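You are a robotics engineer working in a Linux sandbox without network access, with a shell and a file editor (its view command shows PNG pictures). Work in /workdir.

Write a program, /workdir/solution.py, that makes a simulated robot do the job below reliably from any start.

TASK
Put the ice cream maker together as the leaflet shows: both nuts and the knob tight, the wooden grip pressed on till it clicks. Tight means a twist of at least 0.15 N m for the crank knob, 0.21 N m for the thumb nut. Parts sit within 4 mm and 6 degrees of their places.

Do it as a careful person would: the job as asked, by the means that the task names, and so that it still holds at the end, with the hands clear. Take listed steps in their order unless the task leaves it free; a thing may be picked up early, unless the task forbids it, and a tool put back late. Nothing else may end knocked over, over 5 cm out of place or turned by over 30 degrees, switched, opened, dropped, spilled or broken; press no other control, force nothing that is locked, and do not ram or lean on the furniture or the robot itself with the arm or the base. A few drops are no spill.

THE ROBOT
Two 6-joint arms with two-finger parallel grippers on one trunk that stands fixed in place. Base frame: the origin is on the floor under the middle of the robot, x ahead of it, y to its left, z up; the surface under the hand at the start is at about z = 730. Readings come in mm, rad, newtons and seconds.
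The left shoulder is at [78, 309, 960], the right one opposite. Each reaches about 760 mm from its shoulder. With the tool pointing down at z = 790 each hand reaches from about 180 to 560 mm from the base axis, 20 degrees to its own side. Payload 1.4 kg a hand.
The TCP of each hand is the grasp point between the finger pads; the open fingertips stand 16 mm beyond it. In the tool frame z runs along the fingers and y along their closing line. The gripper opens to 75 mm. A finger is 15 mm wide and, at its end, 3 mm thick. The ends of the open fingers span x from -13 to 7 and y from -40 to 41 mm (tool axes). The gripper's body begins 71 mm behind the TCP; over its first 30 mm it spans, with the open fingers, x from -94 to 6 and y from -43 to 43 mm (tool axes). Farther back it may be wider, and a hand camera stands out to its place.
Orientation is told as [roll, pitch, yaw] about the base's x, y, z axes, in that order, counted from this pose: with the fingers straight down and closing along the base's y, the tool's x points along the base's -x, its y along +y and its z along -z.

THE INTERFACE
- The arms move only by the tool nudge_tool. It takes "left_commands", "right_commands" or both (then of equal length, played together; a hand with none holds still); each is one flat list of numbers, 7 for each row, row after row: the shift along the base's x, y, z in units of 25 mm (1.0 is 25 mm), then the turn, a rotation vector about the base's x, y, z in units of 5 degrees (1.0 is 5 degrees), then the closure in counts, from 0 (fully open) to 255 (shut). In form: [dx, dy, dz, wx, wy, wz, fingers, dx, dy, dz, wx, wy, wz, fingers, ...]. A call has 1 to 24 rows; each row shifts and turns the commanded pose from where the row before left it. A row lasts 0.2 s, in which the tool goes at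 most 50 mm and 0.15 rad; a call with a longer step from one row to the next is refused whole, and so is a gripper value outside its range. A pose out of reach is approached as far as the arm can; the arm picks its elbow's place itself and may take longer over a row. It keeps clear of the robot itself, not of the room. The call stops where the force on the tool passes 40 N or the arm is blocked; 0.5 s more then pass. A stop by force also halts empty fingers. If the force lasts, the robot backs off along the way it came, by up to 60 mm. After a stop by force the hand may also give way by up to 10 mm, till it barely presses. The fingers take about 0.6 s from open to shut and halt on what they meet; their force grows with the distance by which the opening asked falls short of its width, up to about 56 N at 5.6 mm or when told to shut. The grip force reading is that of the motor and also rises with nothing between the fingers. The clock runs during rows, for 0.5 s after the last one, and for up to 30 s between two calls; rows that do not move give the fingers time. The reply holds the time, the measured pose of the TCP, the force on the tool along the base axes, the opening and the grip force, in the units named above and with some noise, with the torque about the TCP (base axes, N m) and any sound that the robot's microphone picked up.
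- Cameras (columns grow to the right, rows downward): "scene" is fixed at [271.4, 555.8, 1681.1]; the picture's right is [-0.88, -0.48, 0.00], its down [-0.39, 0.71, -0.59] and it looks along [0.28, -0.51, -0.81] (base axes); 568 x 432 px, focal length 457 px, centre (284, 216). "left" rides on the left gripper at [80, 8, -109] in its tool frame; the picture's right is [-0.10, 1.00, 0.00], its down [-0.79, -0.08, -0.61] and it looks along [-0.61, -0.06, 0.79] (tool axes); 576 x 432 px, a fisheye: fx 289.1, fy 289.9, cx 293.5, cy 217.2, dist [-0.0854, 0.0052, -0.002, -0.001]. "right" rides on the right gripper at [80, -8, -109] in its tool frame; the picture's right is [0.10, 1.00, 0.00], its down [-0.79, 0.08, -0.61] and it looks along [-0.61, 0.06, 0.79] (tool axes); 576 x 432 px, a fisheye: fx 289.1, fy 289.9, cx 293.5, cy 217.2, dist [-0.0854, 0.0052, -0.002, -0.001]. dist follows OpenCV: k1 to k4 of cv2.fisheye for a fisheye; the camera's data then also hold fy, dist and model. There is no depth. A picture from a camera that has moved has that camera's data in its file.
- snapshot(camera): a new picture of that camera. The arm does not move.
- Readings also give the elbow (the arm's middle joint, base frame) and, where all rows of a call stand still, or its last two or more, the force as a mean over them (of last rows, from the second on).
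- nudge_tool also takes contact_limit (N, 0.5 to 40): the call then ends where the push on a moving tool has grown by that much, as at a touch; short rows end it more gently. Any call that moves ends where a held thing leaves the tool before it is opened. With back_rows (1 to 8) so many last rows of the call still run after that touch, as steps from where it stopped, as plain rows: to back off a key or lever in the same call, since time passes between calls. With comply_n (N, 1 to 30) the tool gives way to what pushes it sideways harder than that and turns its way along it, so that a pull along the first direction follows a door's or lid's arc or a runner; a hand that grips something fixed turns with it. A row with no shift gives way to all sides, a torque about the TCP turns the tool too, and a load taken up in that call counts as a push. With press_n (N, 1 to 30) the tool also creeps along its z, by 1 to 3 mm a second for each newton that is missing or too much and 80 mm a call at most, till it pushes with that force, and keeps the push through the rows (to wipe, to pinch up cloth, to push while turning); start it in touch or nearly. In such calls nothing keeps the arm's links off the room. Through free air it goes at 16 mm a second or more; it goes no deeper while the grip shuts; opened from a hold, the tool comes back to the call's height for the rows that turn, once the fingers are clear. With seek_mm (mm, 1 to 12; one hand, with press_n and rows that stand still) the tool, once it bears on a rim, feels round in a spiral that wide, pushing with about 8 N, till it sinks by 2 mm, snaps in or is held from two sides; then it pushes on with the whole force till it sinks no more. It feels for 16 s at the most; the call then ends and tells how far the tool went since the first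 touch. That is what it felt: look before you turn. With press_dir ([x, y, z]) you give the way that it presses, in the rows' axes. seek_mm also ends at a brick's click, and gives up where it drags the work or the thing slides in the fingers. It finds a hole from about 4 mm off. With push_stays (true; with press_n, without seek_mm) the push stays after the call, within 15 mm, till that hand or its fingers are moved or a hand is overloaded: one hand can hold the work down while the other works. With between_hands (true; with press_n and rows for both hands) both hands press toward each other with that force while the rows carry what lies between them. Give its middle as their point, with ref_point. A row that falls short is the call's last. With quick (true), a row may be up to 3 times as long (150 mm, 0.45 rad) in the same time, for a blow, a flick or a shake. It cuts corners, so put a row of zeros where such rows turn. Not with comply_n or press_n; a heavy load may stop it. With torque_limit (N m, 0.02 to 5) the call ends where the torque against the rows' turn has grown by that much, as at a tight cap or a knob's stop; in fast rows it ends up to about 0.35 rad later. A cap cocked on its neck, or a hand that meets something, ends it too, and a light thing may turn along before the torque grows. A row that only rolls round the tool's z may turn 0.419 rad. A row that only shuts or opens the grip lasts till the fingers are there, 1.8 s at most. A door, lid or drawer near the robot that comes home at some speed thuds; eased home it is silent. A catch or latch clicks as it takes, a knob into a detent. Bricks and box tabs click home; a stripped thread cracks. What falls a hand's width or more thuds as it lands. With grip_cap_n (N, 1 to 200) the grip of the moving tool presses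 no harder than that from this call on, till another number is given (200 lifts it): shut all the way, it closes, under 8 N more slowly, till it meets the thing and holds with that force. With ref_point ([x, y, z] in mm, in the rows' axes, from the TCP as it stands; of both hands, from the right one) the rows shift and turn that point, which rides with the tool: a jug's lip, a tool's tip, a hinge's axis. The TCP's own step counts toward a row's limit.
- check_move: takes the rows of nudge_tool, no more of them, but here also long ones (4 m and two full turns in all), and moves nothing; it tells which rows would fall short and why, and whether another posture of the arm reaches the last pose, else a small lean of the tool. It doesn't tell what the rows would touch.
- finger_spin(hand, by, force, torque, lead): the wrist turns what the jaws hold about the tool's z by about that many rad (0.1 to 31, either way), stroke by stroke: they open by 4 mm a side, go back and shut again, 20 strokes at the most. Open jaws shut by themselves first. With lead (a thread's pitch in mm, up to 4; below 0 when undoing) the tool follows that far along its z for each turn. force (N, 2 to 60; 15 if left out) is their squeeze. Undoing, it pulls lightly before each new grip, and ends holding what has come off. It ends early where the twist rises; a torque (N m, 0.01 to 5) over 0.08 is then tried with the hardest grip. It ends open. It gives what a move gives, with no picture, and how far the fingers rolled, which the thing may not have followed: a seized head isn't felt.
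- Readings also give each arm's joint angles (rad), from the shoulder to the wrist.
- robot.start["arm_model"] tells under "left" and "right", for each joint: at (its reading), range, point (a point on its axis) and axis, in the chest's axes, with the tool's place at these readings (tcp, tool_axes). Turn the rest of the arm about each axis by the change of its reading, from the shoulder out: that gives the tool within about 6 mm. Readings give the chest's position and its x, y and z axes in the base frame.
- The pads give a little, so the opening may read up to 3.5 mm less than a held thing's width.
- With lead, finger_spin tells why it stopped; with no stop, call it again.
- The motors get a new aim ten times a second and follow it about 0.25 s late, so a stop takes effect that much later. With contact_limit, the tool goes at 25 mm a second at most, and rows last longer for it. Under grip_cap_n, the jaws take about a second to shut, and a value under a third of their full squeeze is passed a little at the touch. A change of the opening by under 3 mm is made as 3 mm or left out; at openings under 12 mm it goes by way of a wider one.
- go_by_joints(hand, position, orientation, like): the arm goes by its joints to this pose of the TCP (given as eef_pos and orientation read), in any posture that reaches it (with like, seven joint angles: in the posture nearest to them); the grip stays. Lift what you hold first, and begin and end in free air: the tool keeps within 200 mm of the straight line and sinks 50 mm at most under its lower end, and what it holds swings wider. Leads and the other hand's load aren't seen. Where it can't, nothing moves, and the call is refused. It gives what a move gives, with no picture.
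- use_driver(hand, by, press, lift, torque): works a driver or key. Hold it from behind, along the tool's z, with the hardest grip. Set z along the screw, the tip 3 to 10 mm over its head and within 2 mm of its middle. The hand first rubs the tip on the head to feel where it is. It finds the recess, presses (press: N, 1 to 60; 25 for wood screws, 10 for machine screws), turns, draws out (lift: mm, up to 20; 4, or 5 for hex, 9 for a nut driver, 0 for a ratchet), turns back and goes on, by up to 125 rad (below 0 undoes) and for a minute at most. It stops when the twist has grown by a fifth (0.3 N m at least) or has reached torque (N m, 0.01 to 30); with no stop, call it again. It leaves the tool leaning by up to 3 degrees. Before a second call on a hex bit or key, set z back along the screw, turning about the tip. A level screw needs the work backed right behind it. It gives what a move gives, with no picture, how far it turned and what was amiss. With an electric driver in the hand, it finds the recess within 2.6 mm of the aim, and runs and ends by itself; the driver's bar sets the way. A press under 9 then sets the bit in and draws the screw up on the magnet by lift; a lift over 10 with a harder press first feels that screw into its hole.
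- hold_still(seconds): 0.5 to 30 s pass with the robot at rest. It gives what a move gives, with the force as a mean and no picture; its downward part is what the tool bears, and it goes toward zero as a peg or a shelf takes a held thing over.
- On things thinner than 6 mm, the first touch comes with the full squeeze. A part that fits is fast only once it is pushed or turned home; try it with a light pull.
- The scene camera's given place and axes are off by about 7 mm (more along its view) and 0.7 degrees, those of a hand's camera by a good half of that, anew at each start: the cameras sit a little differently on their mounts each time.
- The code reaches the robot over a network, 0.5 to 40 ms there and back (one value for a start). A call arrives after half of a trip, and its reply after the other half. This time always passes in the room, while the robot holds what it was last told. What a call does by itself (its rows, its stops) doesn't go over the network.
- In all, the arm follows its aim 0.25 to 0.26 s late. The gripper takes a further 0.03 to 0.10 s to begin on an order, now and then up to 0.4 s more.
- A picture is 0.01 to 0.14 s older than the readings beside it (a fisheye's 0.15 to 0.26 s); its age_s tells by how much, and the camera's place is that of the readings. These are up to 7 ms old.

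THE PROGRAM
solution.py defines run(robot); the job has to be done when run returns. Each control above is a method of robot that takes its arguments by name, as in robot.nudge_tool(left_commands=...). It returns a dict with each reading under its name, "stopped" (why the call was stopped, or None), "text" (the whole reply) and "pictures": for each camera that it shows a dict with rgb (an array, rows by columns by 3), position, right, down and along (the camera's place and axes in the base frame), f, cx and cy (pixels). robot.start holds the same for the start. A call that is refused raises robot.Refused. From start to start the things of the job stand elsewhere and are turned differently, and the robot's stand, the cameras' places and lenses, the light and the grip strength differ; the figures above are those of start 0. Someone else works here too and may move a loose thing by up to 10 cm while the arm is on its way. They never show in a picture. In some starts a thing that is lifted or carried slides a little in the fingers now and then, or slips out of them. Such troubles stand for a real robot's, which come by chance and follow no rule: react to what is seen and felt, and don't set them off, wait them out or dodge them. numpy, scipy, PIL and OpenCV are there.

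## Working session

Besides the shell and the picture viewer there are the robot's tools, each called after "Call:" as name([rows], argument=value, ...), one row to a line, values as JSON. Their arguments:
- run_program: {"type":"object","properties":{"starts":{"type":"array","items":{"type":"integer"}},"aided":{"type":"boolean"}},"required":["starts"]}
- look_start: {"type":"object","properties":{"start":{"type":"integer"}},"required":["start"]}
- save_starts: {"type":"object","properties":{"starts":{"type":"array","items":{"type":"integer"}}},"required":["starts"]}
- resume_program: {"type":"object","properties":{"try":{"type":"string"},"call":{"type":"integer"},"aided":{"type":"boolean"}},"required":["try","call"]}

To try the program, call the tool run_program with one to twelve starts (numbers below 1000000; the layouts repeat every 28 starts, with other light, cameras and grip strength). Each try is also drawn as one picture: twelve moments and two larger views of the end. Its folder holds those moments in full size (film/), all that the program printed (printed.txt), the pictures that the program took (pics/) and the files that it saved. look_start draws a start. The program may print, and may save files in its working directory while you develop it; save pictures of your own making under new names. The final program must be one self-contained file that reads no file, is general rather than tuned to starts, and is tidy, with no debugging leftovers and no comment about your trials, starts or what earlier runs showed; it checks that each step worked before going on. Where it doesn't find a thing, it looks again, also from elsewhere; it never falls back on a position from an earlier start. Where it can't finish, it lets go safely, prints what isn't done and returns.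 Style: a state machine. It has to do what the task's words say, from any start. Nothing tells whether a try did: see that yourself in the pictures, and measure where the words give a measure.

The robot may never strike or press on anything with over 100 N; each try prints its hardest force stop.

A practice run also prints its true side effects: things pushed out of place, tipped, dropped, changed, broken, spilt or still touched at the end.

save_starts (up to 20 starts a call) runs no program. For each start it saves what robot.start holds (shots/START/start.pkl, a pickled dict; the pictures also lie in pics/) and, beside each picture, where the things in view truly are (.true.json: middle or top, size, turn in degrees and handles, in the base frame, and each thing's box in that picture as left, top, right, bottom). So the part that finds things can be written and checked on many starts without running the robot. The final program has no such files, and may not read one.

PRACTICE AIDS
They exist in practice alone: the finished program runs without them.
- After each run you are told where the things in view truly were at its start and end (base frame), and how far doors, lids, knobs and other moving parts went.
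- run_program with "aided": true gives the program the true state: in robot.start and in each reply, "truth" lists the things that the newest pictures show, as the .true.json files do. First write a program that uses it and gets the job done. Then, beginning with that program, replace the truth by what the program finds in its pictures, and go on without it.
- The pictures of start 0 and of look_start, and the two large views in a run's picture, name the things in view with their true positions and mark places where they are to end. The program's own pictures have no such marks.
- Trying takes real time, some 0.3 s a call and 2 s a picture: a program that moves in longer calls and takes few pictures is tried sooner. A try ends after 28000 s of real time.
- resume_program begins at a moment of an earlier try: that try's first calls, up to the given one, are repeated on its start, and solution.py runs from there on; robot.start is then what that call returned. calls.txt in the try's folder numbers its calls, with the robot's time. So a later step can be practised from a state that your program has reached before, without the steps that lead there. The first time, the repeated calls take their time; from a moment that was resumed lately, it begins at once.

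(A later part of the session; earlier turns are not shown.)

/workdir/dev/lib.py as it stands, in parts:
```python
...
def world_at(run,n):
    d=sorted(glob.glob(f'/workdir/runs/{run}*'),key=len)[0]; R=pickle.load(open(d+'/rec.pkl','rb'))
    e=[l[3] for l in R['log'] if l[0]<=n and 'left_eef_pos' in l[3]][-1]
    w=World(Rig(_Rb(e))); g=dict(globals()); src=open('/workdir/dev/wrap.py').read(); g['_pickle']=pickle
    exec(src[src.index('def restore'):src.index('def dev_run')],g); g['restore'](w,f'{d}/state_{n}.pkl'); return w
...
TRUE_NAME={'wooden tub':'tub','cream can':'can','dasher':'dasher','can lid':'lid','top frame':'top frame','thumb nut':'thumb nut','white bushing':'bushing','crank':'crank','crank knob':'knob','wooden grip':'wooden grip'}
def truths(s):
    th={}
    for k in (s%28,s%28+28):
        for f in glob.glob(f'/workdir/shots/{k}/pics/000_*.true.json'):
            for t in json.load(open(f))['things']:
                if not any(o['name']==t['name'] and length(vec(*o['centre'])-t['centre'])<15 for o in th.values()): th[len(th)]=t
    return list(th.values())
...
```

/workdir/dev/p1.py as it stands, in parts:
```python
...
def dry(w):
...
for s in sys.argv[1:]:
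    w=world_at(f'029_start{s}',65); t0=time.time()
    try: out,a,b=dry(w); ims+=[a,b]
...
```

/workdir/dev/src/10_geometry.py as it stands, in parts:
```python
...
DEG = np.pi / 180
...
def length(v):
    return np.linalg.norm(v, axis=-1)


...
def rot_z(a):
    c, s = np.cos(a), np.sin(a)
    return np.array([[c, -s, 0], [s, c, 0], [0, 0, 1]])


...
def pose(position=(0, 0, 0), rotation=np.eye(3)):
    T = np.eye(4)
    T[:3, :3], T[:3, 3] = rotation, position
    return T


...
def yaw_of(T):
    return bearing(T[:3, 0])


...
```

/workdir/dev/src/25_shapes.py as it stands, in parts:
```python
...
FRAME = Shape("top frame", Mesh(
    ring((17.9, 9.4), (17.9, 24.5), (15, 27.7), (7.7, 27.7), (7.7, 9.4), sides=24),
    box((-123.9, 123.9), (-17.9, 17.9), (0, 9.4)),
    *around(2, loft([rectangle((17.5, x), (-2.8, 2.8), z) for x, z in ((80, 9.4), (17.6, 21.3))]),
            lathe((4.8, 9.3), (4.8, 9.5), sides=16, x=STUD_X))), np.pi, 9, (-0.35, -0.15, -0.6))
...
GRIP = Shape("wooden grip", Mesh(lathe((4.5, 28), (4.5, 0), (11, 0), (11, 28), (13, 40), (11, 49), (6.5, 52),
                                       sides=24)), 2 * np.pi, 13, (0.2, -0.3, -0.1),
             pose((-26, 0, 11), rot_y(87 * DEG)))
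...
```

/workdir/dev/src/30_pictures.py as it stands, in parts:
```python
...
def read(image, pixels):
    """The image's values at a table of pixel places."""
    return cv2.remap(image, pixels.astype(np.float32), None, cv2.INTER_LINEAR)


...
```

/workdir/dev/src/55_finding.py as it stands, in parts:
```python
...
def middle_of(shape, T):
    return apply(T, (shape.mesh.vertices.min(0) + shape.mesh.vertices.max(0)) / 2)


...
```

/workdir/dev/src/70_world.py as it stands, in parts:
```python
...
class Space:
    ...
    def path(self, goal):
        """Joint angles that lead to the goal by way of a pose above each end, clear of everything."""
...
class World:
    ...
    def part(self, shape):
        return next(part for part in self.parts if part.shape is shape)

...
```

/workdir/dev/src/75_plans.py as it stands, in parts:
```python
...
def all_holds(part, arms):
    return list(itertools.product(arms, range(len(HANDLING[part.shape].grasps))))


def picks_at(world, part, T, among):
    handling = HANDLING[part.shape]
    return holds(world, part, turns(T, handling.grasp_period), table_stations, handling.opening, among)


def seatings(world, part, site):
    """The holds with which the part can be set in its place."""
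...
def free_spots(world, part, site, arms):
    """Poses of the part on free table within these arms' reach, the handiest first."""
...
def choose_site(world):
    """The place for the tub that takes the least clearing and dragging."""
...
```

Call:
run_program(starts=[20,21,22,23,24,25,26,27], aided=true)

```text
start 20: the program ran to its end; ended at 93 s after 65 calls; force stops 0; side effects: none; picture: runs/031_start20/film.png
truly, at the start (base frame, mm): wooden tub middle [497.0, 215.0, 830.0], turned 92.0 degrees; cream can middle [313.0, 168.0, 802.0], turned -45.0 degrees; dasher middle [507.0, 469.0, 842.0], turned -39.0 degrees; can lid middle [299.0, 368.0, 744.0], turned -171.0 degrees; top frame middle [601.0, -161.0, 744.0], turned 81.0 degrees; white bushing middle [328.0, -331.0, 734.0], turned -104.0 degrees; crank middle [282.0, -52.0, 748.0], turned 134.0 degrees; thumb nut middle [461.0, -206.0, 737.0], turned -56.0 degrees; thumb nut middle [587.0, 31.0, 737.0], turned 148.0 degrees; crank knob middle [289.0, -164.0, 739.0], turned 18.0 degrees; wooden grip middle [377.0, -171.0, 742.0], turned 96.0 degrees
truly, at the end (base frame, mm): wooden tub middle [497.0, 215.0, 830.0], turned 92.0 degrees; cream can middle [313.0, 168.0, 802.0], turned -45.0 degrees; dasher middle [507.0, 469.0, 842.0], turned -39.0 degrees; can lid middle [299.0, 368.0, 744.0], turned -171.0 degrees; top frame middle [601.0, -161.0, 744.0], turned 81.0 degrees; white bushing middle [328.0, -331.0, 734.0], turned -104.0 degrees; crank middle [282.0, -52.0, 748.0], turned 134.0 degrees; thumb nut middle [461.0, -206.0, 737.0], turned -56.0 degrees; thumb nut middle [587.0, 31.0, 737.0], turned 148.0 degrees; crank knob middle [289.0, -164.0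, 739.0], turned 18.0 degrees; wooden grip middle [377.0, -171.0, 742.0], turned 96.0 degrees
calls 65 pics 20 wall 150 cpu 19 sim 93

start 21: the program ran to its end; ended at 89 s after 65 calls; force stops 0; side effects: none; picture: runs/031_start21/film.png
truly, at the start (base frame, mm): wooden tub middle [593.0, 51.0, 830.0], turned 83.0 degrees; cream can middle [316.0, 186.0, 802.0], turned 173.0 degrees; dasher middle [536.0, 303.0, 842.0], turned 162.0 degrees; can lid middle [481.0, 453.0, 744.0], turned -142.0 degrees; top frame middle [533.0, -341.0, 744.0], turned 94.0 degrees; white bushing middle [450.0, 39.0, 734.0], turned 170.0 degrees; crank middle [472.0, -140.0, 748.0], turned 179.0 degrees; thumb nut middle [389.0, -262.0, 737.0], turned -7.0 degrees; thumb nut middle [383.0, -156.0, 737.0], turned -80.0 degrees; crank knob middle [559.0, -120.0, 739.0], turned 153.0 degrees; wooden grip middle [638.0, -208.0, 742.0], turned -19.0 degrees
truly, at the end (base frame, mm): wooden tub middle [593.0, 51.0, 830.0], turned 83.0 degrees; cream can middle [316.0, 186.0, 802.0], turned 173.0 degrees; dasher middle [536.0, 303.0, 842.0], turned 162.0 degrees; can lid middle [481.0, 453.0, 744.0], turned -142.0 degrees; top frame middle [533.0, -341.0, 744.0], turned 94.0 degrees; crank middle [472.0, -140.0, 748.0], turned 179.0 degrees; thumb nut middle [389.0, -262.0, 737.0], turned -7.0 degrees; thumb nut middle [383.0, -156.0, 737.0], turned -80.0 degrees; crank knob middle [559.0, -120.0, 739.0], turned 153.0 degrees; wooden grip middle [638.0, -208.0, 742.0], turned -19.0 degrees
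calls 65 pics 20 wall 142 cpu 17 sim 89

start 22: the program ran to its end; ended at 91 s after 65 calls; force stops 0; side effects: none; picture: runs/031_start22/film.png
truly, at the start (base frame, mm): wooden tub middle [622.0, 118.0, 830.0], turned -5.0 degrees; cream can middle [591.0, 317.0, 802.0], turned 11.0 degrees; dasher middle [363.0, 148.0, 842.0], turned 100.0 degrees; can lid middle [466.0, 471.0, 744.0], turned 161.0 degrees; top frame middle [490.0, -326.0, 744.0], turned 81.0 degrees; white bushing middle [328.0, -226.0, 734.0], turned 138.0 degrees; crank middle [333.0, -6.0, 748.0], turned 165.0 degrees; thumb nut middle [405.0, -189.0, 737.0], turned -94.0 degrees; thumb nut middle [478.0, -150.0, 737.0], turned -126.0 degrees; crank knob middle [421.0, 21.0, 739.0], turned 85.0 degrees; wooden grip middle [502.0, -30.0, 742.0], turned 23.0 degrees
truly, at the end (base frame, mm): wooden tub middle [622.0, 118.0, 830.0], turned -5.0 degrees; cream can middle [591.0, 317.0, 802.0], turned 11.0 degrees; dasher middle [363.0, 148.0, 842.0], turned 100.0 degrees; can lid middle [466.0, 471.0, 744.0], turned 161.0 degrees; top frame middle [490.0, -326.0, 744.0], turned 81.0 degrees; white bushing middle [328.0, -226.0, 734.0], turned 138.0 degrees; crank middle [333.0, -6.0, 748.0], turned 165.0 degrees; thumb nut middle [405.0, -189.0, 737.0], turned -94.0 degrees; thumb nut middle [478.0, -150.0, 737.0], turned -126.0 degrees; crank knob middle [421.0, 21.0, 739.0], turned 85.0 degrees; wooden grip middle [502.0, -30.0, 742.0], turned 23.0 degrees
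calls 65 pics 20 wall 141 cpu 19 sim 91

start 23: the program ran to its end; ended at 92 s after 65 calls; force stops 0; side effects: none; picture: runs/031_start23/film.png
truly, at the start (base frame, mm): wooden tub middle [641.0, 241.0, 830.0], turned -120.0 degrees; cream can middle [305.0, 160.0, 802.0], turned 145.0 degrees; dasher middle [379.0, 306.0, 842.0], turned 145.0 degrees; can lid middle [312.0, 496.0, 744.0], turned 83.0 degrees; top frame middle [568.0, -295.0, 744.0], turned 67.0 degrees; white bushing middle [598.0, 32.0, 734.0], turned -37.0 degrees; crank middle [506.0, -15.0, 748.0], turned -74.0 degrees; thumb nut middle [419.0, 73.0, 737.0], turned -140.0 degrees; thumb nut middle [399.0, -356.0, 737.0], turned 34.0 degrees; crank knob middle [308.0, -166.0, 739.0], turned 42.0 degrees; wooden grip middle [428.0, -27.0, 742.0], turned -157.0 degrees
truly, at the end (base frame, mm): wooden tub middle [641.0, 241.0, 830.0], turned -120.0 degrees; cream can middle [305.0, 160.0, 802.0], turned 145.0 degrees; dasher middle [379.0, 306.0, 842.0], turned 145.0 degrees; can lid middle [312.0, 496.0, 744.0], turned 83.0 degrees; top frame middle [568.0, -295.0, 744.0], turned 67.0 degrees; white bushing middle [598.0, 32.0, 734.0], turned -37.0 degrees; crank middle [506.0, -15.0, 748.0], turned -74.0 degrees; thumb nut middle [419.0, 73.0, 737.0], turned -140.0 degrees; thumb nut middle [399.0, -356.0, 737.0], turned 34.0 degrees; crank knob middle [308.0, -166.0, 739.0], turned 42.0 degrees; wooden grip middle [428.0, -27.0, 742.0], turned -157.0 degrees
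calls 65 pics 20 wall 141 cpu 19 sim 92

start 24: the program ran to its end; ended at 93 s after 65 calls; force stops 0; side effects: none; picture: runs/031_start24/film.png
truly, at the start (base frame, mm): wooden tub middle [538.0, 81.0, 830.0], turned -102.0 degrees; cream can middle [333.0, 148.0, 802.0], turned -46.0 degrees; dasher middle [522.0, 371.0, 842.0], turned -144.0 degrees; can lid middle [325.0, 362.0, 744.0], turned 150.0 degrees; top frame middle [572.0, -200.0, 744.0], turned 85.0 degrees; white bushing middle [445.0, -96.0, 734.0], turned 32.0 degrees; crank middle [274.0, -400.0, 748.0], turned 48.0 degrees; thumb nut middle [375.0, -207.0, 737.0], turned 141.0 degrees; thumb nut middle [440.0, -204.0, 737.0], turned 95.0 degrees; crank knob middle [271.0, -161.0, 739.0], turned -54.0 degrees; wooden grip middle [389.0, -340.0, 742.0], turned 47.0 degrees
truly, at the end (base frame, mm): wooden tub middle [538.0, 81.0, 830.0], turned -102.0 degrees; cream can middle [333.0, 148.0, 802.0], turned -46.0 degrees; dasher middle [522.0, 371.0, 842.0], turned -144.0 degrees; can lid middle [325.0, 362.0, 744.0], turned 150.0 degrees; top frame middle [572.0, -200.0, 744.0], turned 85.0 degrees; white bushing middle [445.0, -96.0, 734.0], turned 32.0 degrees; crank middle [274.0, -400.0, 748.0], turned 48.0 degrees; thumb nut middle [375.0, -207.0, 737.0], turned 141.0 degrees; thumb nut middle [440.0, -204.0, 737.0], turned 95.0 degrees; crank knob middle [271.0, -161.0, 739.0], turned -54.0 degrees; wooden grip middle [389.0, -340.0, 742.0], turned 47.0 degrees
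calls 65 pics 20 wall 143 cpu 19 sim 94

start 25: the program ran to its end; ended at 93 s after 65 calls; force stops 0; side effects: none; picture: runs/031_start25/film.png
truly, at the start (base frame, mm): wooden tub middle [539.0, 132.0, 830.0], turned -172.0 degrees; cream can middle [310.0, 383.0, 802.0], turned -51.0 degrees; dasher middle [487.0, 441.0, 842.0], turned -174.0 degrees; can lid middle [327.0, 81.0, 744.0], turned 178.0 degrees; top frame middle [514.0, -291.0, 744.0], turned -11.0 degrees; white bushing middle [519.0, -171.0, 734.0], turned -89.0 degrees; crank middle [432.0, -190.0, 748.0], turned 153.0 degrees; thumb nut middle [275.0, -42.0, 737.0], turned -43.0 degrees; thumb nut middle [387.0, -82.0, 737.0], turned -145.0 degrees; crank knob middle [333.0, -95.0, 739.0], turned 36.0 degrees; wooden grip middle [307.0, -239.0, 742.0], turned -64.0 degrees
truly, at the end (base frame, mm): wooden tub middle [539.0, 132.0, 830.0], turned -172.0 degrees; cream can middle [310.0, 383.0, 802.0], turned -51.0 degrees; dasher middle [487.0, 441.0, 842.0], turned -174.0 degrees; can lid middle [327.0, 81.0, 744.0], turned 178.0 degrees; top frame middle [514.0, -291.0, 744.0], turned -11.0 degrees; white bushing middle [519.0, -171.0, 734.0], turned -89.0 degrees; crank middle [432.0, -190.0, 748.0], turned 153.0 degrees; thumb nut middle [275.0, -42.0, 737.0], turned -43.0 degrees; thumb nut middle [387.0, -82.0, 737.0], turned -145.0 degrees; crank knob middle [333.0, -95.0, 739.0], turned 36.0 degrees; wooden grip middle [307.0, -239.0, 742.0], turned -64.0 degrees
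calls 65 pics 20 wall 152 cpu 20 sim 93

start 26: the program ran to its end; ended at 90 s after 65 calls; force stops 0; side effects: none; picture: runs/031_start26/film.png
truly, at the start (base frame, mm): wooden tub middle [619.0, 130.0, 830.0], turned 107.0 degrees; cream can middle [384.0, 226.0, 802.0], turned -23.0 degrees; dasher middle [588.0, 416.0, 842.0], turned 7.0 degrees; can lid middle [380.0, 456.0, 744.0], turned 57.0 degrees; top frame middle [534.0, -295.0, 744.0], turned -98.0 degrees; white bushing middle [433.0, -190.0, 734.0], turned -13.0 degrees; crank middle [352.0, -326.0, 748.0], turned -108.0 degrees; thumb nut middle [588.0, -132.0, 737.0], turned 161.0 degrees; thumb nut middle [424.0, -64.0, 737.0], turned -130.0 degrees; crank knob middle [475.0, -455.0, 739.0], turned -162.0 degrees; wooden grip middle [358.0, -112.0, 742.0], turned 107.0 degrees
truly, at the end (base frame, mm): wooden tub middle [619.0, 130.0, 830.0], turned 107.0 degrees; cream can middle [384.0, 226.0, 802.0], turned -23.0 degrees; dasher middle [588.0, 416.0, 842.0], turned 7.0 degrees; can lid middle [380.0, 456.0, 744.0], turned 57.0 degrees; top frame middle [534.0, -295.0, 744.0], turned -98.0 degrees; white bushing middle [433.0, -190.0, 734.0], turned -13.0 degrees; crank middle [352.0, -326.0, 748.0], turned -108.0 degrees; thumb nut middle [588.0, -132.0, 737.0], turned 161.0 degrees; thumb nut middle [424.0, -64.0, 737.0], turned -130.0 degrees; crank knob middle [475.0, -455.0, 739.0], turned -162.0 degrees; wooden grip middle [358.0, -112.0, 742.0], turned 107.0 degrees
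calls 65 pics 20 wall 139 cpu 17 sim 90

start 27: the program ran to its end; ended at 93 s after 65 calls; force stops 0; side effects: none; picture: runs/031_start27/film.png
truly, at the start (base frame, mm): wooden tub middle [573.0, 52.0, 830.0], turned 8.0 degrees; cream can middle [423.0, 242.0, 802.0], turned -20.0 degrees; dasher middle [711.0, 231.0, 842.0], turned 90.0 degrees; can lid middle [465.0, 448.0, 744.0], turned -77.0 degrees; top frame middle [649.0, -207.0, 744.0], turned 75.0 degrees; white bushing middle [502.0, -95.0, 734.0], turned -164.0 degrees; crank middle [407.0, -111.0, 748.0], turned -143.0 degrees; thumb nut middle [390.0, 5.0, 737.0], turned -4.0 degrees; thumb nut middle [388.0, -281.0, 737.0], turned 138.0 degrees; crank knob middle [566.0, -317.0, 739.0], turned -146.0 degrees; wooden grip middle [454.0, -186.0, 742.0], turned -6.0 degrees
truly, at the end (base frame, mm): wooden tub middle [573.0, 52.0, 830.0], turned 8.0 degrees; cream can middle [423.0, 242.0, 802.0], turned -20.0 degrees; dasher middle [711.0, 231.0, 842.0], turned 90.0 degrees; can lid middle [465.0, 448.0, 744.0], turned -77.0 degrees; top frame middle [649.0, -207.0, 744.0], turned 75.0 degrees; white bushing middle [502.0, -95.0, 734.0], turned -164.0 degrees; crank middle [407.0, -111.0, 748.0], turned -143.0 degrees; thumb nut middle [390.0, 5.0, 737.0], turned -4.0 degrees; thumb nut middle [388.0, -281.0, 737.0], turned 138.0 degrees; crank knob middle [566.0, -317.0, 739.0], turned -146.0 degrees; wooden grip middle [454.0, -186.0, 742.0], turned -6.0 degrees
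calls 65 pics 20 wall 137 cpu 19 sim 93
```

```bash
cd /workdir; cat >> dev/lib.py <<'E'
def srun(s): return [os.path.basename(d) for d in sorted(glob.glob(f'/workdir/runs/03[01]_start{s}')+glob.glob(f'/workdir/runs/029_start{s}'))][-1]
E
cat > dev/t.py <<'E'
exec(open('/workdir/dev/lib.py').read())
for s in range(28):
    w=world_at(srun(s),65); th=[t for t in truths(s) if t['name'] in TRUE_NAME]; A=[];B=[];N=[]
    for p in w.parts:
        c=middle_of(p.shape,p.pose); cand=[t for t in th if TRUE_NAME[t['name']]==p.shape.name]
        if not cand: continue
        t=min(cand,key=lambda t:length(c[:2]-t['centre'][:2])); A.append(c[:2]); B.append(t['centre'][:2]); N.append(p.shape.name)
    A,B=np.array(A),np.array(B,float); a,b=A-A.mean(0),B-B.mean(0); ang=np.arctan2((a[:,0]*b[:,1]-a[:,1]*b[:,0]).sum(),(a*b).sum()); r=length(a@rot_z(ang)[:2,:2].T-b)
    print(s,len(w.parts),'shift',(B-A).mean(0).round(),'turn %.1f'%(ang/DEG),'res %.1f max %.1f'%(np.median(r),r.max()),N[r.argmax()])
E
python3 dev/t.py
```

```text
0 11 shift [7. 2.] turn 0.5 res 1.1 max 1.8 can
1 11 shift [ 1. 13.] turn 1.2 res 1.1 max 1.9 bushing
2 11 shift [  8. -14.] turn -2.2 res 0.4 max 0.9 dasher
3 11 shift [6. 9.] turn 1.5 res 0.5 max 0.9 dasher
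4 11 shift [10. -0.] turn 0.0 res 0.5 max 0.9 crank
5 11 shift [  6. -22.] turn -3.2 res 1.4 max 1.8 can
6 11 shift [ 3. -4.] turn -0.1 res 0.8 max 1.3 dasher
7 11 shift [ 9. -2.] turn 0.1 res 1.6 max 2.2 crank
8 11 shift [4. 3.] turn 0.5 res 0.3 max 0.6 crank
9 11 shift [-4.  4.] turn 0.7 res 0.4 max 1.1 thumb nut
10 11 shift [9. 8.] turn 1.2 res 1.3 max 1.8 thumb nut
11 11 shift [ 2. 10.] turn 1.8 res 1.4 max 2.3 can
12 11 shift [11.  9.] turn 0.9 res 0.6 max 1.3 can
13 11 shift [ 5. -3.] turn -0.5 res 0.3 max 0.6 top frame
14 11 shift [17.  8.] turn 1.4 res 0.7 max 1.0 lid
15 11 shift [11. -9.] turn -1.0 res 0.4 max 0.6 knob
16 11 shift [10.  6.] turn 1.2 res 1.3 max 1.9 lid
17 11 shift [-3. -4.] turn -0.4 res 0.9 max 1.9 bushing
18 11 shift [-0.  6.] turn 0.9 res 0.4 max 0.9 knob
19 11 shift [10. -2.] turn -0.3 res 0.5 max 0.9 tub
20 11 shift [-8. -4.] turn 0.1 res 1.9 max 3.3 lid
21 11 shift [ 8. -5.] turn -0.8 res 0.9 max 1.9 dasher
22 11 shift [ 5. -5.] turn -0.3 res 0.4 max 1.2 can
23 11 shift [ 5. -2.] turn 0.2 res 1.3 max 3.0 lid
24 11 shift [13.  5.] turn 0.8 res 1.8 max 3.0 lid
25 11 shift [-4. 14.] turn 1.9 res 0.5 max 1.4 tub
26 11 shift [ 4. -1.] turn -0.2 res 1.3 max 2.2 lid
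27 11 shift [  1. -17.] turn -2.0 res 0.6 max 1.4 dasher
```

```bash
cd /workdir; sed -i "s/world_at(f'029_start{s}',65)/world_at(srun(s),65)/" dev/p1.py; python3 dev/p1.py 1 4 6 10 11 17 18 19 20 21 22 23 24 25 26 27; cat > dev/t.py <<'E'
src=open('/workdir/dev/p1.py').read(); exec(src[:src.index('ims=[]')])
for s in (2,12,15):
    w=world_at(srun(s),65)
    try: dry(w)
    except Setback: pass
    site=choose_site(w); p=w.part(GRIP if s==15 else FRAME)
    print(s,p.pose[:3,3],yaw_of(p.pose)/DEG,'site',site.pose[:3,3],yaw_of(site.pose)/DEG)
    print(' picks',[(a.name[0],n,round(c,1)) for (a,n),(c,_) in picks_at(w,p,p.pose,all_holds(p,w.rig.arms)).items()])
    print(' drops',[(a.name[0],n,round(c,1)) for (a,n),(c,_) in seatings(w,p,site).items()])
    print(' spots',len(free_spots(w,p,site,w.rig.arms)))
E
python3 dev/t.py
```

```text
1 4s l[387. 229.] can:l20 sher:l60 lid:l40 rame:l40 move:l30  nut:l0  nut:l0 hing:l40 rank:l10 move:r0 knob:l0 grip:r87
4 4s l[399. 276.] clear:sherl30 DRAGl15/235 can:l20 sher:l30 lid:l40 rame:l40 move:r0  nut:l0 move:r0  nut:l0 move:r10 hing:l10 rank:l10 move:r0 knob:l0 move:r10 grip:r87
6 4s l[379. 184.] clear:canl20 clear:knobl0 DRAGl4/149 can:l20 sher:l30 lid:l40 rame:l20 move:r0  nut:l0  nut:l0 hing:l40 rank:l20 knob:l0 grip:r62
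10 4s l[383. 231.] clear:canl20 DRAGl4/163 can:l20 sher:l30 lid:l40 rame:l40 move:r10  nut:l0 move:r30  nut:l0 hing:l10 rank:l10 move:r0 knob:l0 grip:r77
11 5s l[368. 212.] clear:canl20 DRAGl30/270 can:l20 sher:l30 lid:l40 move:r20 rame:l20 move:r20  nut:l0  nut:l0 hing:r40 move:r10 rank:l10 move:r0 knob:l0 grip:r87
17 3s FAIL no way is found to move the lid
18 5s l[361. 166.] clear: nutl0 clear:rankl10 DRAGl16/244 can:l20 sher:l45 lid:l40 rame:l30  nut:l0 move:r0  nut:l0 hing:l10 rank:l10 move:r20 knob:l0 grip:r87
19 4s FAIL no way is found to move the thumb nut
20 3s l[334. 178.] clear:canl20 DRAGl4/175 can:l20 sher:l30 lid:l40 rame:r40 move:r0  nut:l0 move:l30  nut:l0 hing:r40 rank:l10 knob:l0 grip:r87
21 5s l[371. 162.] clear:canl20 clear:hingr40 DRAGl4/237 can:l20 sher:l30 lid:l40 rame:r40 move:r0  nut:l0 move:r0  nut:l0 hing:l10 rank:r40 move:r0 knob:l0 grip:r47
22 4s l[379. 184.] clear:sherl30 clear:knobr0 DRAGl45/245 can:l20 sher:l30 lid:l40 rame:r40 move:l30  nut:l0 move:l30  nut:l0 hing:l30 rank:l10 knob:l0 grip:l77
23 4s l[399. 276.] clear:canl20 clear:sherl30 DRAGl15/240 can:l20 sher:l30 lid:l40 move:r20 rame:l20 move:r0  nut:l0  nut:l0 hing:l30 rank:l10 knob:l0 grip:r87
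24 4s l[371. 162.] clear:canr20 DRAGl4/180 can:l20 sher:l30 lid:l40 rame:r40 move:r0  nut:l0 move:r0  nut:l0 hing:l20 move:r10 rank:r40 knob:l0 grip:r77
25 4s l[334. 178.] clear:lidl20 DRAGl15/224 can:l20 sher:l30 lid:l40 rame:r40  nut:l0  nut:l0 hing:r40 rank:r40 knob:l0 grip:r87
26 5s l[387. 206.] clear:canl20 DRAGl15/240 can:l20 sher:l30 lid:l40 move:r20 rame:l20 move:r20  nut:l0  nut:l0 hing:l30 move:r10 rank:l10 move:r0 knob:l0 grip:r87
27 5s l[397. 253.] clear:canl20 DRAGl30/251 can:l20 sher:l60 lid:l40 move:r40 rame:l20 move:r20  nut:l0  nut:l0 hing:l30 move:r0 rank:l10 move:r10 knob:l0 move:r0 grip:r87
2 [ 536.8  -166.22  730.13] 85.88272780807038 site [392.57 229.31 730.  ] 77.9999999120525
 picks [('r', 0, np.float64(0.3)), ('r', 1, np.float64(0.5)), ('r', 2, np.float64(0.2)), ('r', 3, np.float64(0.5)), ('r', 4, np.float64(0.2)), ('r', 5, np.float64(0.5)), ('r', 6, np.float64(0.7)), ('r', 7, np.float64(0.4)), ('r', 8, np.float64(0.6)), ('r', 9, np.float64(0.4)), ('r', 10, np.float64(0.7)), ('r', 11, np.float64(0.9)), ('r', 13, np.float64(0.8)), ('r', 15, np.float64(0.9)), ('r', 16, np.float64(1.2)), ('r', 17, np.float64(0.9)), ('r', 18, np.float64(1.1)), ('r', 19, np.float64(0.8)), ('r', 20, np.float64(1.2)), ('r', 21, np.float64(1.5)), ('r', 22, np.float64(1.1)), ('r', 23, np.float64(1.3)), ('r', 24, np.float64(1.0))]
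 drops [('l', 0, np.float64(1.8)), ('l', 1, np.float64(0.8)), ('l', 2, np.float64(0.9)), ('l', 3, np.float64(0.4)), ('l', 4, np.float64(0.4)), ('l', 5, np.float64(1.6)), ('l', 6, np.float64(1.4)), ('l', 7, np.float64(1.5)), ('l', 8, np.float64(0.9)), ('l', 9, np.float64(1.0)), ('l', 10, np.float64(1.7)), ('l', 11, np.float64(1.8)), ('l', 12, np.float64(1.8)), ('l', 13, np.float64(1.5)), ('l', 14, np.float64(1.5)), ('l', 15, np.float64(2.5)), ('l', 16, np.float64(1.3)), ('l', 17, np.float64(1.3)), ('l', 18, np.float64(1.0)), ('l', 19, np.float64(1.1)), ('l', 21, np.float64(1.4)), ('l', 22, np.float64(1.5)), ('l', 23, np.float64(1.2)), ('l', 24, np.float64(1.3))]
 spots 830
12 [ 622.77 -263.61  729.89] 79.9018169207763 site [386.83 206.28 730.  ] 73.99999987759377
 picks [('r', 17, np.float64(1.8)), ('r', 19, np.float64(0.9)), ('r', 22, np.float64(1.1)), ('r', 24, np.float64(1.1))]
 drops [('l', 0, np.float64(1.8)), ('l', 1, np.float64(1.2)), ('l', 2, np.float64(1.2)), ('l', 3, np.float64(0.4)), ('l', 4, np.float64(0.5)), ('l', 5, np.float64(1.6)), ('l', 6, np.float64(1.4)), ('l', 7, np.float64(1.4)), ('l', 8, np.float64(1.3)), ('l', 9, np.float64(1.3)), ('l', 10, np.float64(1.7)), ('l', 11, np.float64(1.7)), ('l', 12, np.float64(1.8)), ('l', 13, np.float64(1.9)), ('l', 14, np.float64(2.0)), ('l', 16, np.float64(1.5)), ('l', 17, np.float64(1.5)), ('l', 18, np.float64(1.0)), ('l', 19, np.float64(1.1)), ('l', 21, np.float64(1.7)), ('l', 22, np.float64(1.6)), ('l', 23, np.float64(1.2)), ('l', 24, np.float64(1.3))]
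 spots 264
15 [596.03 -67.06 740.82] -89.59576008229234 site [399.17 276.28 730.  ] 86.00000012735057
 picks []
 drops [('l', 0, np.float64(0.4)), ('l', 2, np.float64(0.6)), ('l', 4, np.float64(2.1)), ('l', 5, np.float64(1.7)), ('l', 7, np.float64(1.9)), ('l', 9, np.float64(2.1)), ('r', 0, np.float64(0.4)), ('r', 2, np.float64(0.6)), ('r', 4, np.float64(0.8))]
 spots 5966
```

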